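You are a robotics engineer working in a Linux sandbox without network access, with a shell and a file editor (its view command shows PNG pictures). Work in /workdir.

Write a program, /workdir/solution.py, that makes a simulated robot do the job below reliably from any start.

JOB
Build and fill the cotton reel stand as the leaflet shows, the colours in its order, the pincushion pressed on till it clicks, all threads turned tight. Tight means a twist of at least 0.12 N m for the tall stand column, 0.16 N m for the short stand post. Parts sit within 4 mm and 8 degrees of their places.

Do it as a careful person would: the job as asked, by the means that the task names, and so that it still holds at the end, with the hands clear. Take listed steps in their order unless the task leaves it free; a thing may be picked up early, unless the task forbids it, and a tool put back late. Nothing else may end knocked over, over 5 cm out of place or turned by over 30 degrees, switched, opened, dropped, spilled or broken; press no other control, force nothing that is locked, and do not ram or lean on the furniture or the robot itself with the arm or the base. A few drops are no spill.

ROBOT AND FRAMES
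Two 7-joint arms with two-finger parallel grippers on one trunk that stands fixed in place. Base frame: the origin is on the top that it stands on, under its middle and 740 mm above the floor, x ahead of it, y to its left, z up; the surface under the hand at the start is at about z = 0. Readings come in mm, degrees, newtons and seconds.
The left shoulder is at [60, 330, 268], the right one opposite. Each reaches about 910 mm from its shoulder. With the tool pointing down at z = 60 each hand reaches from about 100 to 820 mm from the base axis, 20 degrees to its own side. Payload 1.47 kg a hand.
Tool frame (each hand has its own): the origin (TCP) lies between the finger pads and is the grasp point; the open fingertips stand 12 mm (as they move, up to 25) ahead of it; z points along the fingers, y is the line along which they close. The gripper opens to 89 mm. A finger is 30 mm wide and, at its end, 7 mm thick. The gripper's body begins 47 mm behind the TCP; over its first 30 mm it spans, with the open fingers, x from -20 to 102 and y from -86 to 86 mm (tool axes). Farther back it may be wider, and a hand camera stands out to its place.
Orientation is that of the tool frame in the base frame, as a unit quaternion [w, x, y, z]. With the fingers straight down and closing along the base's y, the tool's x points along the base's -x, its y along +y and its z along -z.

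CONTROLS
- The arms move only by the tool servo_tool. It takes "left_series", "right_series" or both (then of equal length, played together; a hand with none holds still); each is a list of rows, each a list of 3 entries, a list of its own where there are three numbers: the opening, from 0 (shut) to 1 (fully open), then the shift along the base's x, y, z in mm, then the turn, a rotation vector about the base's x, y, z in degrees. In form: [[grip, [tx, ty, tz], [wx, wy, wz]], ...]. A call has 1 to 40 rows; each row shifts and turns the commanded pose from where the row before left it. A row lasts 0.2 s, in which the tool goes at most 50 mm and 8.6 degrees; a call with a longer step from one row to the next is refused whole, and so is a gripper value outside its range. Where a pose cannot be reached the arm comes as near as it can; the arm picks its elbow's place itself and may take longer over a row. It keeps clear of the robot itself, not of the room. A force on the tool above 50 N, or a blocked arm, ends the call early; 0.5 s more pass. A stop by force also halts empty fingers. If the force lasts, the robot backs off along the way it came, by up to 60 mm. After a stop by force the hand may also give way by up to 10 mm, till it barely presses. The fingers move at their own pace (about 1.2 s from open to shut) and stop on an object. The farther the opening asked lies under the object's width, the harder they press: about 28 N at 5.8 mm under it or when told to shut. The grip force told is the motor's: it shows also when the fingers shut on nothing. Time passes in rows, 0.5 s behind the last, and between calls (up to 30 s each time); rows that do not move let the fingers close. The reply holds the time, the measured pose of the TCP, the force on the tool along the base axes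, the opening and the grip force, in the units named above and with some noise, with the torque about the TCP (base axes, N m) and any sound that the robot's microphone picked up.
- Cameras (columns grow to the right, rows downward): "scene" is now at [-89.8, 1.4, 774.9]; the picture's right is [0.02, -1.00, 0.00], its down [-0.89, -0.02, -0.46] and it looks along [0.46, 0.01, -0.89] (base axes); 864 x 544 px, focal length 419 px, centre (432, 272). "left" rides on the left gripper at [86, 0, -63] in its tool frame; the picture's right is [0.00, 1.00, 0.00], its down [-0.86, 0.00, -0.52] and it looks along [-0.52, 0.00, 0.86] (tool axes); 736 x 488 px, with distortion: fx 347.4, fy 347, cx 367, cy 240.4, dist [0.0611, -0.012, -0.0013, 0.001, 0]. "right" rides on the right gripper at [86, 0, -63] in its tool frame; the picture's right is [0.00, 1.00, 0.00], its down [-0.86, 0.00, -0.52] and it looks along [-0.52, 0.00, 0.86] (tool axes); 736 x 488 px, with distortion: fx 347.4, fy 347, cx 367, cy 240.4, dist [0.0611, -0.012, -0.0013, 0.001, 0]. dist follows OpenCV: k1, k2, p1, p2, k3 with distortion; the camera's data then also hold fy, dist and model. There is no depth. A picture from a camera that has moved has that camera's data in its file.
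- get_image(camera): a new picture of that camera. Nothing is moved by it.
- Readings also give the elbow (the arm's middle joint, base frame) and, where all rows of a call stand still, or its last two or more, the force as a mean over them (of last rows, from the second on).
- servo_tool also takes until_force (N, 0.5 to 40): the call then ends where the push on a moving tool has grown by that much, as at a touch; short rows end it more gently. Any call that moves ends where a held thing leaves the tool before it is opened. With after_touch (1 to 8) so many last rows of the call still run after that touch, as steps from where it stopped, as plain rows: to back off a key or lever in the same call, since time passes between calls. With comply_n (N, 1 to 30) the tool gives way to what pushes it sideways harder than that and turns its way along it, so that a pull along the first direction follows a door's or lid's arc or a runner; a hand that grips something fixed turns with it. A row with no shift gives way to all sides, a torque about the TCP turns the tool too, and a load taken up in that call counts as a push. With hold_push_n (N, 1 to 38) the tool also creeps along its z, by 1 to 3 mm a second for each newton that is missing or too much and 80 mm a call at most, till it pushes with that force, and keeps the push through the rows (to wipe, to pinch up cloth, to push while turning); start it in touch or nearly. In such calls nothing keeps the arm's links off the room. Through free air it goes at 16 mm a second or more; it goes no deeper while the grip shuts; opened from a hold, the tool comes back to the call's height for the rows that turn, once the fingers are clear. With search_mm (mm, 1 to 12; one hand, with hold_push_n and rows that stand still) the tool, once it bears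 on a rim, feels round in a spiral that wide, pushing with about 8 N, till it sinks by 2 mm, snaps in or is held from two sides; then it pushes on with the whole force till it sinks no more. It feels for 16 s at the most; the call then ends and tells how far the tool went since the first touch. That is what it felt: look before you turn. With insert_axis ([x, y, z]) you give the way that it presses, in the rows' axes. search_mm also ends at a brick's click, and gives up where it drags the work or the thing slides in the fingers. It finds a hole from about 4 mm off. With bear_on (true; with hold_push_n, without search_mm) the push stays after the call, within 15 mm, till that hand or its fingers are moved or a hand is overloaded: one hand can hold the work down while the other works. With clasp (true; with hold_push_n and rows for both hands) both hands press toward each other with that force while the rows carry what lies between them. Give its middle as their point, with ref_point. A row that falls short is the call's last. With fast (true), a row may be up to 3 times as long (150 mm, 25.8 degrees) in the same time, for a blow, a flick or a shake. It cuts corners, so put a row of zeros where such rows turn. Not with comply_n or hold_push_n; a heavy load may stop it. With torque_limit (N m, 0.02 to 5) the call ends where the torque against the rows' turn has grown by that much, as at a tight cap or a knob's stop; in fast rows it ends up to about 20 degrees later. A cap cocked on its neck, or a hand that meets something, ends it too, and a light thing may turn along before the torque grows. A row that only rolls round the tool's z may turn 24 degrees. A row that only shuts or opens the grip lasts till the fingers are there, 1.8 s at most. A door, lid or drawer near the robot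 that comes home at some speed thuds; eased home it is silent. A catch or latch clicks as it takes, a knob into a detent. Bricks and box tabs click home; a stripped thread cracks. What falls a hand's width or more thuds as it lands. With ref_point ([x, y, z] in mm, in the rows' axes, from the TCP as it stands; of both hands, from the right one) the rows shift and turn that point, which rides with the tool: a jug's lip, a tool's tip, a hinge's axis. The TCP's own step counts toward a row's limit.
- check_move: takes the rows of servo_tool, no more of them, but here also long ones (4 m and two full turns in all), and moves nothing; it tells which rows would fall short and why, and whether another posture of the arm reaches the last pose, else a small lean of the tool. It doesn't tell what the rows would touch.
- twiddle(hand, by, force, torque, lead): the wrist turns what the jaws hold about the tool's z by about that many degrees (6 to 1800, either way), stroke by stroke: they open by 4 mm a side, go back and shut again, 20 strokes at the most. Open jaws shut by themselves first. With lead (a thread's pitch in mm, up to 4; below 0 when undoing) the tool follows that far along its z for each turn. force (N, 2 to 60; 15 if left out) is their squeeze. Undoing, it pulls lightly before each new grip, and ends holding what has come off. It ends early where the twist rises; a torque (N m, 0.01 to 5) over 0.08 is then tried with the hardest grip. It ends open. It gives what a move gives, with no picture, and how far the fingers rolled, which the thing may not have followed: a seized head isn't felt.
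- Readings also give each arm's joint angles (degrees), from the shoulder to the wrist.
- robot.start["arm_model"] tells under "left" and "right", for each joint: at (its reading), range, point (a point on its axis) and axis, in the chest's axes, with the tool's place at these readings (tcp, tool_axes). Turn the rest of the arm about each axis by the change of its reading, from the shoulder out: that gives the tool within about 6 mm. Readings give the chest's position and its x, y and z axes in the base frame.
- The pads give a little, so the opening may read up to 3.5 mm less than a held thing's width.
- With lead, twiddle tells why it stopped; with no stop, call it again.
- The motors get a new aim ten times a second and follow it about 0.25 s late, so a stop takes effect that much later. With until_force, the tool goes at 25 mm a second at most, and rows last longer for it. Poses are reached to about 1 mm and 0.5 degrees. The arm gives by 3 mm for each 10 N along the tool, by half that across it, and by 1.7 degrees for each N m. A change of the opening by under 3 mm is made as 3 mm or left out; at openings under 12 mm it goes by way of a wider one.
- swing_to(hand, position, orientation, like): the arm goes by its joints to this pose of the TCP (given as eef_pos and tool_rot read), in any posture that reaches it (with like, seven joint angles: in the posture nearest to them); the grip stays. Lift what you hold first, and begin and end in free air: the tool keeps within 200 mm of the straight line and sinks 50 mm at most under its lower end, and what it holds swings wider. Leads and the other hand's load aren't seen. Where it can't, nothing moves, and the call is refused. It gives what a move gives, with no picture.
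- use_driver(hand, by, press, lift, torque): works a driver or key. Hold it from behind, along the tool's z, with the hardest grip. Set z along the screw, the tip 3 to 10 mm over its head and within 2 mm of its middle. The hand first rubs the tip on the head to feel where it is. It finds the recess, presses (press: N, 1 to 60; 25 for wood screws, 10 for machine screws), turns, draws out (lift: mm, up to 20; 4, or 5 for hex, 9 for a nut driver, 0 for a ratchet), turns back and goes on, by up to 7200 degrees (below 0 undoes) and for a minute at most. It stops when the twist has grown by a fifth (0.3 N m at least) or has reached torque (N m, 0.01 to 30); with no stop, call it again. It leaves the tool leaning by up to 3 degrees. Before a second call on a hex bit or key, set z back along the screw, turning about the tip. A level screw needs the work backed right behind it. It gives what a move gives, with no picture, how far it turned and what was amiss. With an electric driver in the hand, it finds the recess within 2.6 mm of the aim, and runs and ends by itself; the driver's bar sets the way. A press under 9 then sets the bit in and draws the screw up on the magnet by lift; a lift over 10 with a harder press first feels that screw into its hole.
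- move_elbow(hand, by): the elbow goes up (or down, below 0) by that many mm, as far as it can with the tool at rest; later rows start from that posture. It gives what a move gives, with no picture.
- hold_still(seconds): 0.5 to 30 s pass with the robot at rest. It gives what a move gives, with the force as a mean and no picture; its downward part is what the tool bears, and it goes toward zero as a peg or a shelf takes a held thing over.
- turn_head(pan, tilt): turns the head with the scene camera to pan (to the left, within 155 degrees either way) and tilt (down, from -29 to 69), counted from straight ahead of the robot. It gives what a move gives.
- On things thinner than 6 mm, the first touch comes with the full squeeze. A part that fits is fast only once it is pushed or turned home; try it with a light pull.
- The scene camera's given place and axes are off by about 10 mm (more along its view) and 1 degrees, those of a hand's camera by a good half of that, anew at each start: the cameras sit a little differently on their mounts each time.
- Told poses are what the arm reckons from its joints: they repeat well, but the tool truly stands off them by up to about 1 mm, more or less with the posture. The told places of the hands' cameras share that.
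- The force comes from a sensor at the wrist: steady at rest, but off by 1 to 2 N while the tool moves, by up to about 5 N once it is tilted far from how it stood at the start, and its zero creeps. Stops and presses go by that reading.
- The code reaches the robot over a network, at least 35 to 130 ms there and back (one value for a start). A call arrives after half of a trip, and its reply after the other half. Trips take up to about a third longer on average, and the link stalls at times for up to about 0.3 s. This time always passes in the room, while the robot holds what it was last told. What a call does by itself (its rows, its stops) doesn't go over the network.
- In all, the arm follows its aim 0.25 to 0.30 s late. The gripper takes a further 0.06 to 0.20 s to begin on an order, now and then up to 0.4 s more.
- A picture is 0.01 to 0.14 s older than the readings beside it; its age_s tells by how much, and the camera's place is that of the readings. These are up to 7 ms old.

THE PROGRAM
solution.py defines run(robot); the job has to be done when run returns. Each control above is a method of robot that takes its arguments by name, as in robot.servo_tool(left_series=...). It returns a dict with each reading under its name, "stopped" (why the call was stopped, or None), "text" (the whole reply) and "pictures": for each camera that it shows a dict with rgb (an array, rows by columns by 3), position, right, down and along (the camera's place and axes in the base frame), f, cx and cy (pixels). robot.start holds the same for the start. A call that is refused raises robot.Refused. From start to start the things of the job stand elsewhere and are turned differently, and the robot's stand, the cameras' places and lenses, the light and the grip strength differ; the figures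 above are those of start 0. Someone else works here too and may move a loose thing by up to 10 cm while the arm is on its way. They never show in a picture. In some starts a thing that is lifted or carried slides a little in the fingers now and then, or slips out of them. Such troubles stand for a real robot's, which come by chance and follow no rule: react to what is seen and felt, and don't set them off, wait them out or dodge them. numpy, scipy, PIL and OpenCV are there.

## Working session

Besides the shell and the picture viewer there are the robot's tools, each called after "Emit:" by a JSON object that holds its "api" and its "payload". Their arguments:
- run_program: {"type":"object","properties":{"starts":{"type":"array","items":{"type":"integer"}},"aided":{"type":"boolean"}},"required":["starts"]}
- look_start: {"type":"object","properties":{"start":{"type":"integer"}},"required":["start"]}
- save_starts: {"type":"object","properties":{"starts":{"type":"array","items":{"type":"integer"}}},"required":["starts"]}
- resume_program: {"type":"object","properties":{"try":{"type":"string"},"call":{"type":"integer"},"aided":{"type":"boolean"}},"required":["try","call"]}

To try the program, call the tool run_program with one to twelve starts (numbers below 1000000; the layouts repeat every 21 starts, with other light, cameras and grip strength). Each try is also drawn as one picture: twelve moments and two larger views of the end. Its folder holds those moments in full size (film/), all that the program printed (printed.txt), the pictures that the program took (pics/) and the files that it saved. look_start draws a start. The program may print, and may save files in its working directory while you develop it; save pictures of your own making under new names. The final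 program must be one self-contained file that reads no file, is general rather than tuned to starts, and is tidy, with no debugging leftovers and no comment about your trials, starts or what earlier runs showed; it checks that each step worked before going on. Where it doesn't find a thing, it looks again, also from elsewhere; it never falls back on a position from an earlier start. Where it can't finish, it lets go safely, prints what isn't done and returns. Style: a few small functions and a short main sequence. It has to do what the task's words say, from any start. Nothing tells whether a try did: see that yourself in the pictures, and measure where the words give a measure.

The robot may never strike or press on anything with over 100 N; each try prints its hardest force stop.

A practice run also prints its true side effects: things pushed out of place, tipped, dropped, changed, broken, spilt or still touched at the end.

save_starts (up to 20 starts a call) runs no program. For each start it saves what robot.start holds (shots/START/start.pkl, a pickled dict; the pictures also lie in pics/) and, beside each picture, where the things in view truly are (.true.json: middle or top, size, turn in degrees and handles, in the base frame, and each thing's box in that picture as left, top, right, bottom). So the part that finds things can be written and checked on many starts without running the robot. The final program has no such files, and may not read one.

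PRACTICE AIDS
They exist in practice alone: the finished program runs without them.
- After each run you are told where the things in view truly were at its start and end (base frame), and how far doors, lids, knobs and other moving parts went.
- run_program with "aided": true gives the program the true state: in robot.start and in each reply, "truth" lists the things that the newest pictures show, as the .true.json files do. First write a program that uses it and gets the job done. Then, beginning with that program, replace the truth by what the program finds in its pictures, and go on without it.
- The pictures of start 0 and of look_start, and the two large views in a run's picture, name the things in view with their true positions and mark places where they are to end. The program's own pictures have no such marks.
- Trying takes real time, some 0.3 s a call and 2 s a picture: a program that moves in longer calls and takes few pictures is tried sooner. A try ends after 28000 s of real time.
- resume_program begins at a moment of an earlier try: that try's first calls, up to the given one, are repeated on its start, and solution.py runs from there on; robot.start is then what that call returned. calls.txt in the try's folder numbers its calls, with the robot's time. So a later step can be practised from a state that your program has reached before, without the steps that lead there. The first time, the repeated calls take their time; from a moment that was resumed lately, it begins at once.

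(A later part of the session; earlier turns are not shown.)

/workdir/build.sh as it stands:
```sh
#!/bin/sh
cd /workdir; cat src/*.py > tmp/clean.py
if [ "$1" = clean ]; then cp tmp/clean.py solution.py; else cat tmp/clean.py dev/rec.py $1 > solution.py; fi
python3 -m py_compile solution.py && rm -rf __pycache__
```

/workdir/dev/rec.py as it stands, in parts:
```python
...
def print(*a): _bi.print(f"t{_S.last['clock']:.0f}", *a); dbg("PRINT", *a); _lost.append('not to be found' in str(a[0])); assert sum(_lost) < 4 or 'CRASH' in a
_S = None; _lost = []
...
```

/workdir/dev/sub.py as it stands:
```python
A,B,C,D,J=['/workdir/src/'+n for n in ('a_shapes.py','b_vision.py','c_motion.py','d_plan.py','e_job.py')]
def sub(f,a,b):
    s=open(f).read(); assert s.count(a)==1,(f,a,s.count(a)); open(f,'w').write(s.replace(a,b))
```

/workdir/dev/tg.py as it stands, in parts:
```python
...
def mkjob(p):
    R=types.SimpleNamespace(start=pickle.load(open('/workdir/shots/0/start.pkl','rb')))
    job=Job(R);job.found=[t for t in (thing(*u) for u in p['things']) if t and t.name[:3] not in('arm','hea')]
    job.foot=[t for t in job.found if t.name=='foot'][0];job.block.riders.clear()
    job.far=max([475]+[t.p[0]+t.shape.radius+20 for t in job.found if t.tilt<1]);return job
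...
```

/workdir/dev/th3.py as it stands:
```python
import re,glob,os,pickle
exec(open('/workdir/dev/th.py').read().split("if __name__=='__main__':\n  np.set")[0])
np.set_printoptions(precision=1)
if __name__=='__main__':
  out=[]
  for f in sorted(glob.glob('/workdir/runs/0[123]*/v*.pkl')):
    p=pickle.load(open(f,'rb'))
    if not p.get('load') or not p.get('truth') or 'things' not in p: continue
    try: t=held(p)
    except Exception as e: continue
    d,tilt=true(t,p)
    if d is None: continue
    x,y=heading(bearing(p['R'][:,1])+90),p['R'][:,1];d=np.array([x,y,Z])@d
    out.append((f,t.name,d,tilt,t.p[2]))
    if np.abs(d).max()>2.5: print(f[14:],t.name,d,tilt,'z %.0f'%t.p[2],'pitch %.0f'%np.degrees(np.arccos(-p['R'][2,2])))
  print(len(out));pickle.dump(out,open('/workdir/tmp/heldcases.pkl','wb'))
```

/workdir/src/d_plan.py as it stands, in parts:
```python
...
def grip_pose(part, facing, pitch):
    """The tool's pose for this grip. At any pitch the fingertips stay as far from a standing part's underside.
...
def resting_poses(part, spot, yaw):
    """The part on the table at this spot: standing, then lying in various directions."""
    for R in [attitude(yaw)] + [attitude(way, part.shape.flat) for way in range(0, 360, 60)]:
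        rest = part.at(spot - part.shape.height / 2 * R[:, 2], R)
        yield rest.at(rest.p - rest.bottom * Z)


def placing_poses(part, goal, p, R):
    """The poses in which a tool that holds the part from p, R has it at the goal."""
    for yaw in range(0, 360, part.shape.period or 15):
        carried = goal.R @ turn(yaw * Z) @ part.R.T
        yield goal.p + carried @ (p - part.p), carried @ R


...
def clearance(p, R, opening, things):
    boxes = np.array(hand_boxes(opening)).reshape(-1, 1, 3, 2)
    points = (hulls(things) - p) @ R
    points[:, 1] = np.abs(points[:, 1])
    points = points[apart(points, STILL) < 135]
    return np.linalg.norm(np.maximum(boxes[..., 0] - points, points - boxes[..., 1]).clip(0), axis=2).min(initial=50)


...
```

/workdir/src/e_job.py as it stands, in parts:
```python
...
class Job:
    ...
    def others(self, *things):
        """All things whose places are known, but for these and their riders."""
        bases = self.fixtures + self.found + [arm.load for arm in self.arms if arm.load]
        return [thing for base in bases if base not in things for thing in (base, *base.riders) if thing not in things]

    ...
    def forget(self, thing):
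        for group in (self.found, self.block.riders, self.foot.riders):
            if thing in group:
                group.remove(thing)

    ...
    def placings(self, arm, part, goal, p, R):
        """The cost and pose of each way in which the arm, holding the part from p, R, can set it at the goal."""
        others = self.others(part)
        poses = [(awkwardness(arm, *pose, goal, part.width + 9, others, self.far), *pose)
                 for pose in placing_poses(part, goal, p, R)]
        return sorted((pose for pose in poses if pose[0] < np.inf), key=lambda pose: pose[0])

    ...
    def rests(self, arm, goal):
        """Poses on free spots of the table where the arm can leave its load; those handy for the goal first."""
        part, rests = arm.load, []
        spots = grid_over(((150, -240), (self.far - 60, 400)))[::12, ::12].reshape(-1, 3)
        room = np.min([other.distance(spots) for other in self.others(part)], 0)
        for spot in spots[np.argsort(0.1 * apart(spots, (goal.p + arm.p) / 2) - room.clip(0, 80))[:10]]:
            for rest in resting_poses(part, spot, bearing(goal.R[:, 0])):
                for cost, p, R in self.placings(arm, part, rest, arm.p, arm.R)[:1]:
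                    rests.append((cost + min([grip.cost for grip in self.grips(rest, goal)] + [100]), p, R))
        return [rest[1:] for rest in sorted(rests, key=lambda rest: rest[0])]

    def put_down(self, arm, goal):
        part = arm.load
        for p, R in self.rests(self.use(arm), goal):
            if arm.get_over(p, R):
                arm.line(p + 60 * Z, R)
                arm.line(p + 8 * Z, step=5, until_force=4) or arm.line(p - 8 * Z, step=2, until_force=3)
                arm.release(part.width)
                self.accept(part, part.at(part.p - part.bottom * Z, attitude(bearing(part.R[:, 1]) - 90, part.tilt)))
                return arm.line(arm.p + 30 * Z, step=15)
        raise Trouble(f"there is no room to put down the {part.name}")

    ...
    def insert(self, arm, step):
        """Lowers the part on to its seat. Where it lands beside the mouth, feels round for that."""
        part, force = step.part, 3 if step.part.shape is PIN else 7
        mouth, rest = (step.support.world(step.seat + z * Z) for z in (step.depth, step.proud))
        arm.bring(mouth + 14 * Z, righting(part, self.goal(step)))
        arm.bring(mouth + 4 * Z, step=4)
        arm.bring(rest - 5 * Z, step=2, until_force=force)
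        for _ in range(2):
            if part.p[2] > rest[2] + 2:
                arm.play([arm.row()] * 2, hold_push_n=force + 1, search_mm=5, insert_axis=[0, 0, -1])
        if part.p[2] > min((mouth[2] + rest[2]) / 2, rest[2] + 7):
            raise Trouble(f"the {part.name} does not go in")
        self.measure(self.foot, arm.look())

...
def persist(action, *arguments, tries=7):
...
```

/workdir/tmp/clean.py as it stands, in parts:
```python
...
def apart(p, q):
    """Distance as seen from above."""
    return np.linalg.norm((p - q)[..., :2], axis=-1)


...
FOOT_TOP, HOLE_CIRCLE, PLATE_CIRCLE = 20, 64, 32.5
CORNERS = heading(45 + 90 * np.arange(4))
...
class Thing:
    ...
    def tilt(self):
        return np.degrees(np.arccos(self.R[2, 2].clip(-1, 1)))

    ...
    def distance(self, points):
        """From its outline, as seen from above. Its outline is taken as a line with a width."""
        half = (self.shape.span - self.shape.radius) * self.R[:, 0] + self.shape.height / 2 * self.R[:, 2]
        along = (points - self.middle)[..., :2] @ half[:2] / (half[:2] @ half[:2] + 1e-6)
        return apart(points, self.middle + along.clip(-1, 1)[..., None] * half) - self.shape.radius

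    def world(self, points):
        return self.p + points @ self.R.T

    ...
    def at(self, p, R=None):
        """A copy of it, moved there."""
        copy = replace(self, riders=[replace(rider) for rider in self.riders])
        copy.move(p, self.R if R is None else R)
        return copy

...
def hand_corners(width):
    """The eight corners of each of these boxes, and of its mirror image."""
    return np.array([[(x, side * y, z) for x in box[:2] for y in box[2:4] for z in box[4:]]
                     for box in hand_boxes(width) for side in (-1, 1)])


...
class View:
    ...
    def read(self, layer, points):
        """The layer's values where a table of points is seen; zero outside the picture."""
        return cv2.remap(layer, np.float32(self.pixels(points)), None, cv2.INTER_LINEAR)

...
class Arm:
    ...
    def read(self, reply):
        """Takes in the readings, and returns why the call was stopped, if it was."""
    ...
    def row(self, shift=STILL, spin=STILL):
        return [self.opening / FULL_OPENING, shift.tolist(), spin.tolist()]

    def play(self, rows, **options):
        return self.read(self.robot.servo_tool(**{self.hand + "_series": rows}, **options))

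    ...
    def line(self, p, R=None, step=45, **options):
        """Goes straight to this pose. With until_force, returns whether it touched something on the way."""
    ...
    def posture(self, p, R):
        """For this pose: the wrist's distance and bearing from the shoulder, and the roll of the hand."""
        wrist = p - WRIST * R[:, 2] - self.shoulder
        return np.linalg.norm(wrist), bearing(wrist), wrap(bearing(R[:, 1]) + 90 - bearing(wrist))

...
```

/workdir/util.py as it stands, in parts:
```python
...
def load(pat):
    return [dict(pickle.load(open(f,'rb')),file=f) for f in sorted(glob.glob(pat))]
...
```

Emit:
{"api": "run_program", "payload": {"starts": [23,39,51,58], "aided": true}}

```text
start 23: the program ran to its end; ended at 1021 s after 578 calls; force stops 0; side effects: none; picture: runs/040_start23/film.png
truly, at the start (base frame, mm): iron stand foot middle [232.0, 290.0, 16.0], turned 179.0 degrees; brass reel pin middle [273.0, 592.0, 37.0], turned 89.0 degrees; brass reel pin middle [272.0, 558.0, 37.0], turned 89.0 degrees; brass reel pin middle [272.0, 524.0, 37.0], turned 89.0 degrees; brass reel pin middle [271.0, 490.0, 37.0], turned 89.0 degrees; large cotton reel middle [308.0, 102.0, 21.0], turned 45.0 degrees; large cotton reel middle [88.0, 548.0, 21.0], turned 154.0 degrees; large cotton reel middle [175.0, 559.0, 21.0], turned -144.0 degrees; large cotton reel middle [498.0, 311.0, 21.0], turned 162.0 degrees; upper tier plate middle [186.0, 472.0, 21.0], turned 177.0 degrees; small cotton reel middle [455.0, 187.0, 14.0], turned -167.0 degrees; small cotton reel middle [342.0, 160.0, 14.0], turned 80.0 degrees; small cotton reel middle [393.0, 137.0, 14.0], turned 141.0 degrees; tall stand column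 middle [77.0, 103.0, 61.0], turned -82.0 degrees; short stand post middle [427.0, -73.0, 31.0], turned 39.0 degrees; pincushion middle [353.0, 5.0, 18.0], turned 111.0 degrees
truly, at the end (base frame, mm): iron stand foot middle [232.0, 291.0, 16.0], turned 179.0 degrees; brass reel pin middle [278.0, 336.0, 38.0], turned 12.0 degrees; brass reel pin middle [187.0, 246.0, 38.0], turned -56.0 degrees; brass reel pin middle [277.0, 245.0, 38.0], turned 23.0 degrees; large cotton reel middle [276.0, 246.0, 41.0], turned 74.0 degrees; large cotton reel middle [278.0, 337.0, 41.0], turned 66.0 degrees; large cotton reel middle [189.0, 336.0, 41.0], turned -145.0 degrees; large cotton reel middle [187.0, 247.0, 41.0], turned -17.0 degrees; upper tier plate middle [233.0, 290.0, 126.0], turned 92.0 degrees; small cotton reel middle [257.0, 268.0, 127.0], turned -85.0 degrees; small cotton reel middle [255.0, 314.0, 127.0], turned -109.0 degrees; small cotton reel middle [208.0, 313.0, 127.0], turned -134.0 degrees; small cotton reel middle [209.0, 266.0, 127.0], turned 48.0 degrees; tall stand column middle [232.0, 291.0, 81.0], turned -70.0 degrees; short stand post middle [232.0, 291.0, 162.0], turned 33.0 degrees; pincushion middle [232.0, 291.0, 202.0], turned 140.0 degrees
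t1021 the stand is built

start 39: the program ran to its end; ended at 1178 s after 629 calls; force stops 0; side effects: none; picture: runs/040_start39/film.png
truly, at the start (base frame, mm): iron stand foot middle [210.0, 93.0, 16.0], turned -114.0 degrees; brass reel pin middle [360.0, 266.0, 37.0], turned 90.0 degrees; brass reel pin middle [360.0, 232.0, 37.0], turned 90.0 degrees; brass reel pin middle [360.0, 198.0, 37.0], turned 90.0 degrees; brass reel pin middle [361.0, 164.0, 37.0], turned 90.0 degrees; large cotton reel middle [278.0, -115.0, 21.0], turned -96.0 degrees; large cotton reel middle [473.0, 94.0, 21.0], turned -59.0 degrees; large cotton reel middle [419.0, 100.0, 21.0], turned 177.0 degrees; large cotton reel middle [201.0, 285.0, 21.0], turned -67.0 degrees; upper tier plate middle [464.0, -217.0, 21.0], turned 109.0 degrees; small cotton reel middle [455.0, -106.0, 14.0], turned 155.0 degrees; small cotton reel middle [369.0, -194.0, 14.0], turned -149.0 degrees; tall stand column middle [492.0, 28.0, 61.0], turned 96.0 degrees; short stand post middle [351.0, -58.0, 31.0], turned -67.0 degrees; pincushion middle [313.0, -378.0, 18.0], turned 123.0 degrees; pin block middle [360.0, 215.0, 11.0], turned -90.0 degrees
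truly, at the end (base frame, mm): iron stand foot middle [211.0, 93.0, 16.0], turned -114.0 degrees; brass reel pin middle [188.0, 153.0, 38.0], turned 79.0 degrees; brass reel pin middle [151.0, 70.0, 38.0], turned 169.0 degrees; brass reel pin middle [234.0, 33.0, 38.0], turned 20.0 degrees; large cotton reel middle [235.0, 32.0, 41.0], turned -70.0 degrees; large cotton reel middle [270.0, 117.0, 41.0], turned -156.0 degrees; large cotton reel middle [188.0, 154.0, 41.0], turned 169.0 degrees; large cotton reel middle [150.0, 70.0, 41.0], turned -134.0 degrees; upper tier plate middle [210.0, 93.0, 126.0], turned -112.0 degrees; small cotton reel middle [224.0, 63.0, 127.0], turned 43.0 degrees; small cotton reel middle [179.0, 81.0, 127.0], turned 54.0 degrees; small cotton reel middle [197.0, 124.0, 127.0], turned -16.0 degrees; small cotton reel middle [241.0, 107.0, 127.0], turned -142.0 degrees; tall stand column middle [211.0, 93.0, 81.0], turned 101.0 degrees; short stand post middle [211.0, 93.0, 162.0], turned -99.0 degrees
t505 the large green reel does not go in
t535 the large blue reel was not where it had been
t1178 the stand is built

start 51: the program ran to its end; ended at 1476 s after 795 calls; force stops 0; side effects: reel small3 is still touched; picture: runs/040_start51/film.png
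truly, at the start (base frame, mm): iron stand foot middle [153.0, -15.0, 16.0], turned 95.0 degrees; brass reel pin middle [381.0, 199.0, 37.0], turned 95.0 degrees; brass reel pin middle [384.0, 165.0, 37.0], turned 95.0 degrees; brass reel pin middle [386.0, 131.0, 37.0], turned 95.0 degrees; brass reel pin middle [389.0, 97.0, 37.0], turned 95.0 degrees; large cotton reel middle [270.0, 147.0, 21.0], turned 173.0 degrees; large cotton reel middle [401.0, -65.0, 21.0], turned 11.0 degrees; large cotton reel middle [344.0, -73.0, 21.0], turned 91.0 degrees; upper tier plate middle [403.0, -174.0, 21.0], turned 170.0 degrees; small cotton reel middle [328.0, 97.0, 14.0], turned -79.0 degrees; small cotton reel middle [315.0, -198.0, 14.0], turned 157.0 degrees; small cotton reel middle [500.0, -39.0, 14.0], turned -115.0 degrees; tall stand column middle [482.0, 193.0, 61.0], turned 49.0 degrees; short stand post middle [361.0, 32.0, 31.0], turned 123.0 degrees; pincushion middle [206.0, -253.0, 18.0], turned 168.0 degrees; pin block middle [385.0, 148.0, 11.0], turned -85.0 degrees
truly, at the end (base frame, mm): iron stand foot middle [153.0, -16.0, 16.0], turned 96.0 degrees; brass reel pin middle [193.0, 34.0, 38.0], turned 81.0 degrees; brass reel pin middle [103.0, 25.0, 38.0], turned 167.0 degrees; brass reel pin middle [202.0, -57.0, 38.0], turned 80.0 degrees; large cotton reel middle [201.0, -57.0, 41.0], turned 95.0 degrees; large cotton reel middle [193.0, 35.0, 41.0], turned 123.0 degrees; large cotton reel middle [103.0, 24.0, 41.0], turned 45.0 degrees; large cotton reel middle [112.0, -66.0, 41.0], turned 127.0 degrees; upper tier plate middle [153.0, -16.0, 126.0], turned -172.0 degrees; small cotton reel middle [179.0, -36.0, 127.0], turned -72.0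 degrees; small cotton reel middle [173.0, 10.0, 127.0], turned -40.0 degrees; small cotton reel middle [445.0, 3.0, 40.0], turned 113.0 degrees; small cotton reel middle [134.0, -43.0, 127.0], turned -64.0 degrees; tall stand column middle [153.0, -16.0, 81.0], turned 107.0 degrees; short stand post middle [153.0, -16.0, 162.0], turned 108.0 degrees; pin block middle [384.0, 148.0, 11.0], turned -86.0 degrees
t152 the tall stand column slipped out of the fingers
t640 the large green reel does not go in
t680 the large blue reel was not where it had been
t738 the large blue reel does not go in
t914 the upper tier plate slipped out of the fingers
t1346 the small pink reel 1 slipped out of the fingers
t1476 there is no room to put down the small pink reel 1
t1476 there is no room to put down the small pink reel 1
t1476 there is no room to put down the small pink reel 1
t1476 there is no room to put down the small pink reel 1
t1476 there is no room to put down the small pink reel 1
t1476 there is no room to put down the small pink reel 1
t1476 there is no room to put down the small pink reel 1
t1476 there is no room to put down the small pink reel 1
t1476 there is no room to put down the small pink reel 1
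t1476 there is no room to put down the small pink reel 1
t1476 there is no room to put down the small pink reel 1
t1476 there is no room to put down the small pink reel 1
t1476 there is no room to put down the small pink reel 1
t1476 not done: small pink reel 1, pincushion

start 58: the program ran to its end; ended at 1309 s after 662 calls; force stops 0; side effects: none; picture: runs/040_start58/film.png
truly, at the start (base frame, mm): iron stand foot middle [228.0, 130.0, 16.0], turned -90.0 degrees; brass reel pin middle [296.0, 363.0, 37.0], turned 83.0 degrees; brass reel pin middle [292.0, 329.0, 37.0], turned 83.0 degrees; brass reel pin middle [289.0, 295.0, 37.0], turned 83.0 degrees; brass reel pin middle [285.0, 261.0, 37.0], turned 83.0 degrees; large cotton reel middle [199.0, -19.0, 21.0], turned -155.0 degrees; large cotton reel middle [213.0, 286.0, 21.0], turned -87.0 degrees; large cotton reel middle [283.0, 481.0, 21.0], turned 17.0 degrees; large cotton reel middle [106.0, 425.0, 21.0], turned 168.0 degrees; upper tier plate middle [395.0, 167.0, 21.0], turned 180.0 degrees; small cotton reel middle [64.0, 49.0, 14.0], turned 178.0 degrees; small cotton reel middle [284.0, -21.0, 14.0], turned 27.0 degrees; tall stand column middle [352.0, -19.0, 61.0], turned 103.0 degrees; pincushion middle [343.0, -99.0, 18.0], turned -25.0 degrees; reel stand leaflet middle [594.0, 152.0, 133.0], turned -88.0 degrees; pin block middle [291.0, 312.0, 11.0], turned -97.0 degrees
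truly, at the end (base frame, mm): iron stand foot middle [229.0, 130.0, 16.0], turned -91.0 degrees; large cotton reel middle [275.0, 83.0, 41.0], turned -111.0 degrees; large cotton reel middle [275.0, 175.0, 41.0], turned -75.0 degrees; large cotton reel middle [183.0, 175.0, 41.0], turned -164.0 degrees; upper tier plate middle [229.0, 130.0, 126.0], turned -173.0 degrees; small cotton reel middle [203.0, 149.0, 127.0], turned -18.0 degrees; small cotton reel middle [248.0, 156.0, 127.0], turned -23.0 degrees; tall stand column middle [229.0, 130.0, 81.0], turned 108.0 degrees; short stand post middle [229.0, 130.0, 162.0], turned -128.0 degrees; pincushion middle [229.0, 130.0, 202.0], turned 23.0 degrees
t485 the large green reel does not go in
t624 the large yellow reel does not go in
t668 the large yellow reel does not go in
t711 the large yellow reel does not go in
t1244 the pincushion was not where it had been
t1309 the stand is built
```

```bash
cd /workdir; python3 dev/sumlog.py 040 | cut -c1-1200
```

```text
040_start23 | L:stacol S1 | L:pin1 S1 | L:pin2 S1 | L:pin3 S1 | L:pin4 S1 | L:greree S2 | L:bluree | L:yelree (INS foot e0.44 c0.04) | L:redree | L:tiepla S1 (SEE foot e0.32 c0.36) | L:stapos (AIM tall e0.42 c0.0) S1 | L:ree1 S1 | L:ree2 S1 | L:ree2 S1 | L:ree1 S1 | L:lefpin S1 <<the stand is built>> wall 927 cpu 63
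040_start39 | L:stacol S1 | L:pin1 S1 | L:pin2 S1 (SEE bras e0.7 c0.04) | L:pin3 S1 | L:pin4 S1 | R:greree S2 <<the large green reel does not go in>> | R:greree (AIM held e0.59 SLID[ 0.4 -2.5  0.1] [-7.2  5.9  0. ]) (HOV larg e0.0 c0.0) <<the large blue reel was not where it had been>> | R:bluree (SEE foot e0.32 c0.55) | L:yelree (AIM held e0.56 SLID[ 0.  -0.4 -0.4] [0. 0. 0.]) S1 | L:redree S2 | R:tiepla S1 (SEE foot e0.28 c0.37) | L:stapos (AIM tall e0.39 c0.0) S1 (HOV smal e0.57 c0.05) | R:ree1 S1 | L:ree2 S1 | L:ree2 | R:ree1 S1 | R:rigpin S1 <<the stand is built>> wall 1077 cpu 73
040_start51 | L:stacol (SEE tall e0.06 c0.0) (SEE tall e0.02 c-0.0) (SEE tall e0.01 c-0.0) (SEE tall e0.02 c-0.0) <<the tall stand column slipped out of the fingers>> SEARCH | R:stacol S1 | L:pin1 S1 (SEE bras e0.68 c0.08) | L:pin2 S1 | R:pin3 S1 | L:pin4 S1 | L:greree (AIM bras e0.7 c0.11) S2 <<the large green reel does not go in>> | L:greree (AIM held e0.62 SLID[ 2.7  0.8 -0.4] [-0.7  0.1  0. ]) (HOV larg e0.07 c0.0) <<the large blue reel was not where it had been>> | R:bluree S2 <<the large blue reel does not go in>> | R:bluree (AIM held e0.53 SLID[-0.9 -3.3  0.6] [-4.5  6.3  0. ]) S1 | R:yelree (SEE foot e0.32 c0.5) | L:redree S2 <<the upper tier plate slipped out of the fingers>> SEARCH | L:tiepla (AIM tall e0.31 c0.55) S1 (SEE foot e0.32 c0.38) | R:stapos (AIM tall e0.44 c0.0) S1 (SEE shor e0.42 c0.09) | R:ree1 | R:ree2 S1 (HOV smal e0.57 c-0.04) | L:ree2 S1 | R:ree1 (SEE smal e0.02 c0.03) (SEE smal e0.02 c0.0) (SEE smal e0.02 c0.03) (SEE smal e0.02 c0.04) <<the small pink reel 1 slipped out of the fingers>> SEARCH PUT_DOWN <<there is no room to put down the small pink reel 1>> | R:ree1 PUT_DOWN <<there is no room to put down the small pink reel 1>> | R:ree1 PUT_DOWN <<there 
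040_start58 | L:stacol S1 | L:pin1 S1 | L:pin2 S1 | L:pin3 S1 | L:pin4 S1 | L:greree S2 <<the large green reel does not go in>> | L:greree (AIM held e0.52 SLID[ 2.7  0.7 -0.4] [0. 0. 0.]) | R:bluree | L:yelree S2 <<the large yellow reel does not go in>> | L:yelree S2 <<the large yellow reel does not go in>> | L:yelree S2 <<the large yellow reel does not go in>> | L:yelree (AIM held e0.44 SLID[ 1.5 -4.4  0.2] [-0.5 -0.3  0. ]) (INS foot e0.44 c0.07) S1 | L:redree S1 | L:tiepla S1 | R:stapos S1 (HOV smal e0.47 c0.06) | L:ree1 S1 | L:ree2 S1 | R:ree2 S1 | R:ree1 S1 (HOV pinc e0.01 c0.0) <<the pincushion was not where it had been>> | R:rigpin S1 <<the stand is built>> wall 1308 cpu 74
```

```bash
cd /workdir && awk '/INSERT.*large yellow/{f=1} f{print; n++} n>75{exit}' runs/040_start58/log.txt | grep -v "image\|swing" | cut -c1-190
```

```text
INSERT t586 left large yellow reel
   #329 t588 servo l [187.3  79.  132.4] f [-0.7 -0.4 -0.3] tz -0.08 w 31.3    
   #330 t589 servo l [187.4  79.9 123.5] f [-0.7 -0.2 -0.3] tz -0.06 w 31.3    
   #331 t590 servo l [188.4  78.5 118.4] f [-0.5 -0.1  0.2] tz -0.05 w 31.3 7 stopped in row 5 (left hand): touch   
   #332 t608 servo l [190.2  82.4 117.8] f [-1.7  0.2  8.7] tz -0.07 w 31.3 8 5 [0, 0, -1]    
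   #333 t624 servo l [193.5  87.2 117.7] f [-2.3 -2.2  9.2] tz -0.04 w 31.3 8 5 [0, 0, -1]    
PRINT the large yellow reel does not go in
AIM t624 left large yellow reel
   #334 t626 servo l [193.3  90.4 296.3] f [-0.9 -0.3 -0.6] tz -0.08 w 31.3    
   #337 t628 servo l [187.   80.  162.8] f [-1.  -0.3 -0.4] tz -0.08 w 31.3    
   held large yellow reel [ 1.1 -0.7  0. ] [0. 0. 0.] e0.39 true-est [ 1.3 -0.8  0.3] tilt 0 
   fit foot 2+1 d [0.1 0.5 0. ] [0.  0.  0.2] e0.54 c0.40 true-est [-0.1 -0.3  6. ] tilt 0 dyaw 0.1
   fit brass pin 3 0+2 d [0. 0. 0.] [ 0.4  1.  -0. ] e0.64 c0.73 true-est [ 0.6 -0.1  0. ] tilt 2
   OFFSET [-0.2  2.3  0. ]
INSERT t630 left large yellow reel
   #340 t631 servo l [187.7  77.4 132.2] f [-0.5 -0.3 -0.1] tz -0.05 w 31.3    
   #341 t632 servo l [187.9  77.3 122.6] f [-0.5 -0.1  0. ] tz -0.05 w 31.3    
   #342 t634 servo l [187.9  77.2 118.3] f [-0.6  0.1  1. ] tz -0.04 w 31.3 7 stopped in row 5 (left hand): touch   
   #343 t651 servo l [190.7  81.4 117.9] f [-1.3  0.   5.8] tz -0.04 w 31.3 8 5 [0, 0, -1]    
   #344 t668 servo l [193.5  86.2 117.8] f [-2.3 -2.8  7.6] tz -0.05 w 31.3 8 5 [0, 0, -1]    
PRINT the large yellow reel does not go in
AIM t668 left large yellow reel
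   #345 t670 servo l [193.7  89.2 296.3] f [-0.4 -0.3 -0.2] tz -0.06 w 31.3    
   #348 t672 servo l [186.5  77.4 162.2] f [-0.8 -0.1 -0.3] tz -0.07 w 31.3    
   held large yellow reel [ 0.1 -1.2 -0. ] [0. 0. 0.] e0.40 true-est [ 1.1 -1.6  0. ] tilt 1 
   fit foot 2+1 d [-0.1 -0.1  0. ] [ 0.   0.  -0.1] e0.52 c0.39 true-est [-0.1 -0.2  6. ] tilt 0 dyaw 0.1
   fit brass pin 3 0+2 d [0. 0. 0.] [-0.3 -1.8  0. ] e0.63 c0.72 true-est [-0.3 -0.2  0. ] tilt 0
   OFFSET [-0.6  3.1  0. ]
INSERT t673 left large yellow reel
   #351 t674 servo l [186.2  75.6 133. ] f [-0.8 -0.1 -0.5] tz -0.07 w 31.3    
   #352 t676 servo l [186.3  76.2 121.8] f [-0.6 -0.6 -0.1] tz -0.07 w 31.3    
   #353 t677 servo l [186.9  75.5 118.4] f [-0.5 -0.4  0.7] tz -0.07 w 31.3 7 stopped in row 5 (left hand): touch   
   #354 t695 servo l [190.1  80.5 118. ] f [-1.8 -0.3  8.1] tz -0.07 w 31.3 8 5 [0, 0, -1]    
   #355 t711 servo l [192.9  85.  117.7] f [-2.3 -2.3  7.4] tz -0.05 w 31.3 8 5 [0, 0, -1]    
PRINT the large yellow reel does not go in
AIM t711 left large yellow reel
   #356 t713 servo l [192.9  87.4 296.7] f [-0.6 -0.1 -1.1] tz -0.06 w 31.3    
   #359 t716 servo l [186.6  75.9 161.8] f [-0.6 -0.2 -0.4] tz -0.04 w 31.3    
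   held large yellow reel [ 1.5 -4.4  0.2] [-0.5 -0.3  0. ] e0.44 true-est [ 0.5 -1.1  0.3] tilt 1 SLID
   fit foot 2+1 d [ 0.2 -0.3 -0. ] [0. 0. 0.] e0.53 c0.44 true-est [-0.3  0.1  6. ] tilt 0 dyaw 0.1
   fit brass pin 3 0+2 d [0. 0. 0.] [-0.1  3.5 -0. ] e0.63 c0.72 true-est [-0.5  0.1  0. ] tilt 4
   OFFSET [ 2.7 -0.3  0. ]
INSERT t717 left large yellow reel
   #362 t718 servo l [186.5  80.6 132.7] f [-0.5 -0.8 -0.3] tz -0.07 w 31.3    
   #363 t719 servo l [186.   79.9 122.1] f [-0.6 -0.3 -0.6] tz -0.06 w 31.3    
   #364 t721 servo l [186.4  79.  118. ] f [-0.6 -0.6  0.5] tz -0.07 w 31.3 7 stopped in row 5 (left hand): touch   
   #365 t738 servo l [188.6  82.2  68.8] f [-0.8 -1.   0.7] tz -0.07 w 31.3 8 5 [0, 0, -1] stopped in row 2 (left hand): it sank and bears again, or is held from two sides   
   fit foot 2+1 d [-0.3  1.   0. ] [ 0.   0.  -0.2] e0.44 c0.07 true-est [ 0.  -0.9  6. ] tilt 0 dyaw 0.3
   #368 t741 servo l [188.6  82.2  68.7] f [-0.6 -0.6 -0.2] tz -0.06 w 41.2    
SEEN_IN_PLACE t741 left large yellow reel
   #369 t742 servo l [188.6  82.2  99.1] f [-0.4 -0.3 -0.6] tz -0.05 w 41.2    
   #370 t743 servo l [188.8  82.1 154. ] f [-0.3 -0.7 -0.3] tz -0.06 w 41.2    
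   fit foot 2+1 d [ 0.1 -0.4  0. ] [0.  0.  0.2] e0.48 c0.32 true-est [-0.1 -0.5  6. ] tilt 0 dyaw 0.1
   fit large yellow reel 2+0 d [-0.4  1.   0. ] [0. 0. 0.] e0.58 c0.74 true-est [ 1.  -0.4  0. ] tilt 0
FETCH t744 large red reel large red reel
   #373 t747 servo l [188.6  82.6 300.6] f [-0.6 -0.3 -0.8] tz -0.06 w 41.2    
HOVER t752 large red reel large red reel
   grip left cost 10.9 30 30 tilt 0 dir 0 [283.7 480.   21. ]
   #377 t754 servo l [288.7 484.2 143.4] f [-0.7  0.  -0.2] tz 0.01 w 46.0    
   fit large red reel 2+0 d [-0.9  0.6  0. ] [0. 0. 0.] e0.59 c0.66 true-est [0.3 0.5 0. ] tilt 0
   #380 t756 servo l [287.4 483.   83.7] f [-0.8 -0.5 -0.6] tz -0.01 w 46.0    
   fit large red reel 2+0 d [-0.8 -0.6  0. ] [0. 0. 0.] e0.60 c0.65 true-est [1.  1.1 0. ] tilt 0
   #383 t760 servo l [287.1 483.   56.6] f [-0.4 -0.3 -0.1] tz -0.02 w 46.0 5    
   #384 t761 servo l [287.  483.1  48.3] f [-0.7 -0.1 -0.3] tz 0.01 w 46.0 5    
```

```bash
cd /workdir && awk '/PRINT the small pink reel 1 slipped/{f=1} f{print; n++} n>110{exit}' runs/040_start51/log.txt | grep -v "image\|swing" | cut -c1-190
```

```text
PRINT the small pink reel 1 slipped out of the fingers
FETCH t1346 small pink reel 1 small pink reel 1
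SEARCH t1346 small pink reel 1
   detect small pink reel 1 [442.3   5.3   0. ] e0.20 c0.57 true-est [ 3.7 -2.3 -2. ] tilt 90
   fallen small pink reel 1 [444.9   2.2  11.5] tilt 90 dir -158 e0.34 c0.66 true-est [1.1 0.8 0.5] tilt 90 ddir 1
   #759 t1427 servo l [430.8   2.4 339.2] f [-0.2  1.1 -0.7] tz -0.01 w 31.7    
   #762 t1430 servo l [430.3   2.  240. ] f [ 0.1  1.1 -0.7] tz -0.01 w 31.7    
   #765 t1434 servo l [429.4   1.7 319.3] f [ 0.1  1.2 -0.6] tz -0.06 w 31.7    
   #768 t1436 servo l [430.2   2.1 241.5] f [-0.1  0.3 -0.2] tz 0.00 w 31.7    
   #771 t1439 servo l [430.4   2.7 239.9] f [-0.2  0.8 -0.8] tz 0.00 w 31.7    
   #774 t1442 servo l [429.3   1.8 239.6] f [-0.1  1.  -0.8] tz 0.00 w 31.7    
   #777 t1445 servo l [429.9   2.  341. ] f [ 0.3  0.8 -0.9] tz 0.00 w 31.7    
   detect small pink reel 1 [444.6   3.9   0. ] e0.23 c0.74 true-est [ 1.4 -0.9 -2. ] tilt 90
   fallen small pink reel 1 [445.6   2.9  11.5] tilt 90 dir 24 e0.39 c0.75 true-est [0.4 0.1 0.5] tilt 90 ddir -1
HOVER t1463 small pink reel 1 small pink reel 1
   grip right cost 12.7 180 60 tilt 90 dir -156 [445.6   2.9  11.5]
   #786 t1465 servo r [419.2  -8.5 130.1] f [ 0.  -0.6  0.4] tz -0.01 w 36.7    
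   fit small pink reel 1 2+1 d [ 0.  -0.7  0. ] [ 0.   0.  -0.8] e0.44 c0.69 true-est [0.4 0.6 0.5] tilt 90 ddir 0
   #789 t1468 servo r [432.3  -3.   70. ] f [-0.1 -0.9  0.1] tz 0.01 w 36.7    
   fit small pink reel 1 2+1 d [-0.   0.2  0. ] [ 0.  -0.   0.2] e0.43 c0.54 true-est [0.4 0.5 0.5] tilt 90 ddir -0
   #792 t1470 servo r [440.3   1.   42.1] f [-0.2 -0.7  0.3] tz 0.01 w 36.7 5    
   #793 t1473 servo r [440.6  -0.6  28.7] f [-0.3 -0.7  0.4] tz -0.01 w 36.7 3    
   #794 t1475 servo r [440.6  -0.6  28.9] f [-0.4 -1.   3. ] tz 0.00 w 22.7    
   #795 t1476 servo r [439.6  -0.3  57.8] f [-0.1 -0.6  0.3] tz -0.01 w 22.7    
PUT_DOWN t1476 right small pink reel 1
PRINT there is no room to put down the small pink reel 1
AIM t1476 right small pink reel 1
PUT_DOWN t1476 right small pink reel 1
PRINT there is no room to put down the small pink reel 1
AIM t1476 right small pink reel 1
PUT_DOWN t1476 right small pink reel 1
PRINT there is no room to put down the small pink reel 1
AIM t1476 right small pink reel 1
PUT_DOWN t1476 right small pink reel 1
PRINT there is no room to put down the small pink reel 1
AIM t1476 right small pink reel 1
PUT_DOWN t1476 right small pink reel 1
PRINT there is no room to put down the small pink reel 1
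AIM t1476 right small pink reel 1
PUT_DOWN t1476 right small pink reel 1
PRINT there is no room to put down the small pink reel 1
PUT_DOWN t1476 right small pink reel 1
PRINT there is no room to put down the small pink reel 1
PUT_DOWN t1476 right small pink reel 1
PRINT there is no room to put down the small pink reel 1
PUT_DOWN t1476 right small pink reel 1
PRINT there is no room to put down the small pink reel 1
PUT_DOWN t1476 right small pink reel 1
PRINT there is no room to put down the small pink reel 1
PUT_DOWN t1476 right small pink reel 1
PRINT there is no room to put down the small pink reel 1
PUT_DOWN t1476 right small pink reel 1
PRINT there is no room to put down the small pink reel 1
PUT_DOWN t1476 right small pink reel 1
PRINT there is no room to put down the small pink reel 1
PRINT not done: small pink reel 1, pincushion
wall 1358.2402474880219 cpu 189.217783465
```

```bash
cd /workdir && cat dev/tg.py; cat util.py 2>/dev/null | head -40; ls dev
```

```text
"""offline planner for a lying part: tg.py RUNDIR CALL name x y z(middle) tilt dir"""
import types
exec(open('/workdir/dev/th3.py').read().split("if __name__=='__main__':\n  out")[0])
for n in 'c_motion','d_plan','e_job': exec(open(f'/workdir/src/{n}.py').read())
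def mkjob(p):
    R=types.SimpleNamespace(start=pickle.load(open('/workdir/shots/0/start.pkl','rb')))
    job=Job(R);job.found=[t for t in (thing(*u) for u in p['things']) if t and t.name[:3] not in('arm','hea')]
    job.foot=[t for t in job.found if t.name=='foot'][0];job.block.riders.clear()
    job.far=max([475]+[t.p[0]+t.shape.radius+20 for t in job.found if t.tilt<1]);return job
if __name__=='__main__':
    d,n,name=sys.argv[1:4];x,y,z,tilt,dr=map(float,sys.argv[4:9])
    f=[f for f in sorted(glob.glob(f'/workdir/runs/{d}/v*.pkl')) if int(f[-10:-6])<=int(n)][-1]
    job=mkjob(pickle.load(open(f,'rb')));R=attitude(dr,tilt);t=thing(name,STILL,R);t=t.at(np.array([x,y,z])-t.middle)
    job.found=[o for o in job.found if np.linalg.norm(o.middle-t.middle)>6]
    goal=t.at(job.foot.world(RINGS[0]-14*Z),job.foot.R);t0=time.time()
    for G in job.grips(t,goal),job.grips(t): print([(g.arm.hand[0],g.pitch,int(bearing(g.part.R[:,2])),round(g.cost)) for g in G],time.time()-t0)
    if len(sys.argv)>9:
        O=job.others(t);print([(o.name[:9],o.middle.round()) for o in O if apart(o.p,t.p)<150],job.far)
        for arm,(end,pitch,fs,c) in product(job.arms,ways_to_grip(t)):
            p,R=grip_pose(end,180,pitch);co=p+hand_corners(t.width+14).reshape(-1,3)@R.T
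            near=min(O,key=lambda o:clearance(p,R,t.width+14,[o]))
            print(arm.hand[0],pitch,int(bearing(end.R[:,2])),np.round(arm.posture(p,R)),np.round(arm.posture(p*[1,1,0]+300*Z,upright(R))),'clear %.0f'%clearance(p,R,t.width+14,O),near.name,'far %.0f'%(job.far+.4*co[:,2]-co[:,0]).min(),'z %.1f'%co[:,2].min(),'self %.1f'%clearance(p,R,t.width+14,[end]),awkwardness(arm,p,R,end,t.width+14,O,job.far))
import numpy as np, cv2, pickle, json
def proj(p,X):
    X=np.asarray(X,float); R=np.array([p['right'],p['down'],p['along']])
    c=(X-p['position'])@R.T; x=c[...,0]/c[...,2]; y=c[...,1]/c[...,2]
    k1,k2,p1,p2,k3=p.get('dist',np.zeros(5)); r2=x*x+y*y; k=1+k1*r2+k2*r2*r2
    xd=x*k+2*p1*x*y+p2*(r2+2*x*x); yd=y*k+p1*(r2+2*y*y)+2*p2*x*y
    return np.stack([p['f']*xd+p['cx'],p.get('fy',p['f'])*yd+p['cy']],-1)
import glob
def load(pat):
    return [dict(pickle.load(open(f,'rb')),file=f) for f in sorted(glob.glob(pat))]
def grid(ims,n,name,scale=1):
    h=max(i.shape[0] for i in ims);w=max(i.shape[1] for i in ims)
    ims=[np.pad(i,((0,h-i.shape[0]),(0,w-i.shape[1]),(0,0))) for i in ims]
    while len(ims)%n: ims.append(np.zeros_like(ims[0]))
    im=np.vstack([np.hstack(ims[k:k+n]) for k in range(0,len(ims),n)])
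    if scale!=1: im=cv2.resize(im,None,fx=scale,fy=scale,interpolation=cv2.INTER_AREA if scale<1 else cv2.INTER_CUBIC)
    cv2.imwrite(name,im[...,::-1])
def plane(p,o,u,v,ur,vr,res):
    U,V=np.meshgrid(np.arange(*ur,res),np.arange(vr[1],vr[0],-res))
    X=np.array(o)+U[...,None]*np.array(u)+V[...,None]*np.array(v)
    m=proj(p,X).astype(np.float32)
    return cv2.remap(p['rgb'],m[...,0],m[...,1],cv2.INTER_CUBIC)
def rulers(im,ur,vr,res,step=10):
    im=im.copy();o=im.copy()
    for u in range(int(np.ceil(ur[0]/step))*step,int(ur[1]),step):
        x=int(round((u-ur[0])/res));cv2.line(o,(x,0),(x,im.shape[0]),(0,255,255),1)
    for v in range(int(np.ceil(vr[0]/step))*step,int(vr[1]),step):
        y=int(round((vr[1]-v)/res));cv2.line(o,(0,y),(im.shape[1],y),(0,255,255),1)
    im=cv2.addWeighted(im,.7,o,.3,0)
    for u in range(int(np.ceil(ur[0]/step))*step,int(ur[1]),step):
        cv2.putText(im,str(u),(int((u-ur[0])/res)+1,10),0,.33,(255,255,0),1)
    for v in range(int(np.ceil(vr[0]/step))*step,int(vr[1]),step):
        cv2.putText(im,str(v),(1,int((vr[1]-v)/res)-1),0,.33,(255,255,0),1)
    return im
def loadv(pat):
    out=[]
    for f in sorted(glob.glob(pat)):
        p=pickle.load(open(f,'rb'));p['rgb']=cv2.imdecode(np.frombuffer(p.pop('png'),np.uint8),1);p['file']=f;out.append(p)
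    return out
cal0.py
cal1.py
cal2.py
data.py
e1.py
e10.py
e11.py
e12.py
e13.py
e14.py
e15.py
e16.py
e17.py
e18.py
e2.py
e3.py
e4.py
e5.py
e6.py
e7.py
e8.py
e9.py
hough.py
lay.py
lg.sh
m0.py
motion0.py
pinstat.py
prof.py
rec.py
sub.py
sumlog.py
t.py
tf.py
tf2.py
tg.py
th.py
th2.py
th3.py
th4.py
to.py
tp.py
track.py
tsurv.py
tv.py
tz.py
x_reach.py
x_survey.py
```

```bash
cd /workdir && cat dev/th3.py | head -30; cat > dev/tq.py <<'EOF'
exec(open('/workdir/dev/tg.py').read().split("if __name__=='__main__':\n    d,n")[0])
p=pickle.load(open('/workdir/runs/040_start51/v0791_r.pkl','rb'))
job=mkjob(p); job.foot.riders=[]
t=[t for t in job.found if t.name=='small pink reel 1'][0]
print(t.p,t.R[:,2],job.far)
arm=job.arms[1]
pp,R=grip_pose(t,180,60); print('planned',pp, clearance(pp,R,t.width+9,[t]), clearance(pp,R,t.width+14,[t]))
plate=[o for o in job.found if 'plate' in o.name][0]
goal=t.at(plate.world(PLATE_CIRCLE*CORNERS[1]+8*Z),job.foot.R)
for k in range(4):
  goal=t.at(plate.world(PLATE_CIRCLE*CORNERS[k]+8*Z),job.foot.R)
  if min(apart(goal.p,o.p) for o in job.found if o!=t)>10: break
print(goal.p)
for P in pp,np.array([440.6,-.6,28.9]):
    tt=t.at(t.p+(P-t.p)@R[:,1]*R[:,1])
    print(P,'self',clearance(P,R,t.width+9,[tt]),[round(c[0],1) for c in job.placings(arm,tt,goal,P,R)])
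    O=job.others(t)
    for q,Q in placing_poses(tt,goal,P,R):
        co=q+hand_corners(t.width+9).reshape(-1,3)@Q.T
        near=min(O,key=lambda o:clearance(q,Q,t.width+9,[o]))
        print('   ',np.round(arm.posture(q,Q)),'%.1f'%clearance(q,Q,t.width+9,O),near.name,end=';')
    print()
    for rest in resting_poses(tt,np.array([350.,-100,0]),0):
        q,Q=next(placing_poses(tt,rest,P,R));co=q+hand_corners(t.width+9).reshape(-1,3)@Q.T
        print('  rest',rest.tilt.round(),'low %.1f'%co[:,2].min(),len(job.placings(arm,tt,rest,P,R)))
EOF
python3 dev/tq.py
```

```text
import re,glob,os,pickle
exec(open('/workdir/dev/th.py').read().split("if __name__=='__main__':\n  np.set")[0])
np.set_printoptions(precision=1)
if __name__=='__main__':
  out=[]
  for f in sorted(glob.glob('/workdir/runs/0[123]*/v*.pkl')):
    p=pickle.load(open(f,'rb'))
    if not p.get('load') or not p.get('truth') or 'things' not in p: continue
    try: t=held(p)
    except Exception as e: continue
    d,tilt=true(t,p)
    if d is None: continue
    x,y=heading(bearing(p['R'][:,1])+90),p['R'][:,1];d=np.array([x,y,Z])@d
    out.append((f,t.name,d,tilt,t.p[2]))
    if np.abs(d).max()>2.5: print(f[14:],t.name,d,tilt,'z %.0f'%t.p[2],'pitch %.0f'%np.degrees(np.arccos(-p['R'][2,2])))
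  print(len(out));pickle.dump(out,open('/workdir/tmp/heldcases.pkl','wb'))
[458.5   7.8  11.5] [-0.9 -0.4 -0. ] 475
planned [440.4   0.2  34.5] 4.81334231587434 7.267888696727028
[126.9   2.4 113. ]
[440.4   0.2  34.5] self 4.813342315874345 []
    [349. 119.  68.] 0.0 head pole;    [289. 122.  80.] 0.0 head pole;    [228. 123.  94.] 0.0 head pole;    [168. 119. 113.] 0.0 upper tier plate;    [119. 103. 143.] 0.0 arm base right;    [ 104.   72. -170.] 0.0 arm base right;    [ 136.   46. -129.] 0.0 tall stand column;    [ 191.   36. -104.] 0.0 tall stand column;    [252.  34. -88.] 0.0 upper tier plate;    [313.  36. -75.] 0.0 upper tier plate;    [371.  40. -63.] 0.0 upper tier plate;    [424.  45. -53.] 0.0 tall stand column;    [470.  50. -43.] 0.0 tall stand column;    [508.  56. -34.] 0.0 tall stand column;    [539.  61. -25.] 0.0 tall stand column;    [561.  68. -16.] 0.0 upper tier plate;    [573.  74.  -7.] 0.0 upper tier plate;    [576.  80.   2.] 0.0 short stand post;    [569.  86.  11.] 0.0 arm base left;    [553.  92.  19.] 0.0 arm base left;    [528.  98.  28.] 0.0 upper tier plate;    [494. 104.  38.] 0.0 head pole;    [452. 109.  47.] 0.0 head pole;    [404. 115.  57.] 0.0 head pole;
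  rest 0.0 low -49.9 0
  rest 90.0 low 5.2 1
  rest 90.0 low 5.2 0
  rest 90.0 low 5.2 1
  rest 90.0 low 5.2 1
  rest 90.0 low 5.2 1
  rest 90.0 low 5.2 1
[440.6  -0.6  28.9] self 4.4499999999999815 []
    [347. 118.  69.] 0.0 head pole;    [288. 121.  81.] 0.0 head pole;    [228. 121.  95.] 0.0 head pole;    [170. 117. 115.] 0.0 upper tier plate;    [123. 102. 145.] 0.0 arm base right;    [ 109.   72. -171.] 0.0 arm base right;    [ 139.   48. -131.] 0.0 tall stand column;    [ 192.   38. -106.] 0.0 tall stand column;    [252.  36. -89.] 0.0 upper tier plate;    [312.  37. -76.] 0.0 upper tier plate;    [369.  41. -64.] 0.0 upper tier plate;    [420.  45. -54.] 0.0 tall stand column;    [466.  50. -44.] 0.0 tall stand column;    [504.  56. -34.] 0.0 tall stand column;    [534.  62. -25.] 0.0 tall stand column;    [555.  68. -16.] 0.0 tall stand column;    [567.  74.  -7.] 0.0 upper tier plate;    [570.  80.   2.] 0.0 upper tier plate;    [564.  86.  11.] 0.0 arm base left;    [548.  92.  20.] 0.0 arm base left;    [523.  98.  29.] 0.0 upper tier plate;    [490. 104.  38.] 0.0 head pole;    [449. 109.  48.] 0.0 head pole;    [400. 114.  58.] 0.0 head pole;
  rest 0.0 low -49.8 0
  rest 90.0 low -0.4 0
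  rest 90.0 low -0.4 0
  rest 90.0 low -0.4 0
  rest 90.0 low -0.4 0
  rest 90.0 low -0.4 0
  rest 90.0 low -0.4 0
```

```bash
cd /workdir && cat dev/e13.py; grep -n "PRINT the small pink reel 1 slipped" -B12 -A6 runs/040_start51/log.txt | cut -c1-150
```

```text
def experiment(robot):
    """From a scattered scene: find everything, then build what can be built."""
    job = Job(robot); _S.job = job
    job.block.riders.clear()
    job.survey()
    views = job.look_round() + job.look_round(20, 300)
    for step in sorted(job.steps, key=lambda s: -s.part.shape.radius):
        part = step.part
        m = find(part, views, job.others(part), job.table())
        job.forget(part)
        if m.good: job.accept(part, m.thing)
    del views
    for step in job.steps:
        if step.part.shape not in SHAPES_: continue
        if step.part.shape is not PIN and step.part not in job.found: continue
        if step.part.tilt > 1: job.forget(step.part)
        _lost.clear()
        if not persist(job.do, step, tries=3):
            print('GAVE UP', step.part.name); persist(job.leave, tries=2)
    job.leave()
SHAPES_ = (COLUMN, PLATE, POST, SMALL_REEL)
852-   #720 t1331 swing r [126.9   3.  299.9] f [ 0.1 -0.6  0.1] tz -0.04 w 0.0    [ 95 -28 -13 131  -6  77 -80]
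853-   #722 image right
854-   fit foot 2+1 d [0.7 0.7 0. ] [0.  0.  0.2] e0.44 c0.42 true-est [0.3 0.7 6. ] tilt 0 dyaw -0.5
855-   fit small pink reel 1 2+0 d [-2.2  2.8  0. ] [0. 0. 0.] e0.02 c0.00 true-est [48.4  4.8  0. ] tilt 0
856-   #723 t1337 swing r [126.8   3.  299.8] f [ 0.2 -0.8  0. ] tz -0.04 w 0.0    [ 93 -28 -11 131  -6  76  98]
857-   #725 image right
858-   fit foot 2+1 d [0.  0.1 0. ] [ 0.   0.  -0.1] e0.46 c0.61 true-est [0.3 0.7 6. ] tilt 0 dyaw -0.4
859-   fit small pink reel 1 2+0 d [ 3.5 -2.3  0. ] [0. 0. 0.] e0.02 c0.03 true-est [  3.6 -43.3   0. ] tilt 0
860-   #726 t1345 swing r [127.5   2.7 300.2] f [ 0.2 -0.7  0.2] tz -0.04 w 0.0    [ 107  -30  -23  131  -12   78 -166]
861-   #728 image right
862-   fit foot 2+1 d [ 0.1 -0.1  0. ] [0.  0.  0.2] e0.46 c0.66 true-est [0.2 0.8 6. ] tilt 0 dyaw -0.6
863-   fit small pink reel 1 2+0 d [ 3.4 -2.   0. ] [0. 0. 0.] e0.02 c0.04 true-est [  3.7 -43.3   0. ] tilt 0
864:PRINT the small pink reel 1 slipped out of the fingers
865-FETCH t1346 small pink reel 1 small pink reel 1
866-SEARCH t1346 small pink reel 1
867-   #729 t1350 swing r [ 448.6 -233.2  299.9] f [ 0.4 -0.9  0.1] tz -0.04 w 0.0    [ 34 -16 -17 121  -5  75   4]
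868-   #730 t1353 swing r [ 315.9 -637.7  299.8] f [ 0.4 -0.7  0. ] tz -0.04 w 0.0    [-30 -16 -18 121  -5  75   5]
869-   #731 t1356 swing r [-128.6 -738.3  329.6] f [ 0.3 -0.6  0.1] tz -0.05 w 0.0    [-91  -6 -23 107  -2  79   2]
870-   #732 t1359 swing l [278.9 664.4 299.5] f [ 0.5  0.6 -0.5] tz 0.00 w 31.7    [-28 -30 -24 135 -16  58  13]
```

```bash
cd /workdir && cat > dev/mkresume.py <<'EOF'
"""mkresume.py RUNDIR CALL NSTEPS_DONE -> tmp/res.py : go on from that moment with the state the program had"""
import sys,glob,pickle,numpy as np
d,n,done=sys.argv[1],int(sys.argv[2]),int(sys.argv[3])
fs=[f for f in sorted(glob.glob(f'/workdir/runs/{d}/v*.pkl')) if int(f[-10:-6])<=n]
p=pickle.load(open(fs[-1],'rb'))
mounts={h:pickle.load(open([f for f in fs if f[-5]==h[0]][-1],'rb'))['mount'].tolist() for h in('left','right')}
things={name:(P.tolist(),R.tolist()) for name,P,R in p['things']}
open('/workdir/tmp/res.py','w').write(f'''
def experiment(robot):
    job = Job(robot); _S.job = job
    things, mounts, load = {things!r}, {mounts!r}, {p['load']!r}
    for arm in job.arms: arm.mount = np.array(mounts[arm.hand]); arm.opening = arm.width
    job.arm = job.arms[{int(p['hand']=='right')}]
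    for k, t in enumerate([job.foot, job.block] + [s.part for s in job.steps]):
        if t.name not in things: job.forget(t); continue
        t.p, t.R = map(np.array, things[t.name])
        if 2 <= k < 2 + {done}: job.forget(t); job.foot.riders.append(t)
        elif t.name in load: job.forget(t); job.arm.load = t; job.arm.opening = 0
        elif t in job.block.riders and t.tilt < 5 and job.block.distance(t.p) < 0: pass
        else: job.forget(t); job.found.append(t)
    job.far = 530
    left = job.steps[{done}:]
    while left and persist(job.do, left[0]): left.pop(0)
    persist(job.leave)
    print("not done: " + ", ".join(step.part.name for step in left) if left else "the stand is built")
''')
EOF
python3 - <<'EOF'
exec(open('/workdir/dev/sub.py').read())
sub(J,'''        for _ in range(2):
            if part.p[2] > rest[2] + 2:
                arm.play([arm.row()] * 2, hold_push_n=force + 1, search_mm=5, insert_axis=[0, 0, -1])
''','''        if part.p[2] > rest[2] + 2:
            arm.play([arm.row()] * 2, hold_push_n=force + 1, search_mm=4, insert_axis=[0, 0, -1])
''')
sub(J,"self.placings(arm, part, rest, arm.p, arm.R)[:1]","self.placings(arm, part, rest.at(rest.p + 4 * Z), arm.p, arm.R)[:1]")
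sub(J,"arm.line(p + 8 * Z, step=5, until_force=4) or arm.line(p - 8 * Z, step=2, until_force=3)","arm.line(p + 4 * Z, step=5, until_force=4) or arm.line(p - 12 * Z, step=2, until_force=3)")
EOF
python3 dev/mkresume.py 040_start51 728 14; sed -i 's/job.far = 530/job.far = 475/' tmp/res.py; ./build.sh tmp/res.py
```

```text
(no output)
```

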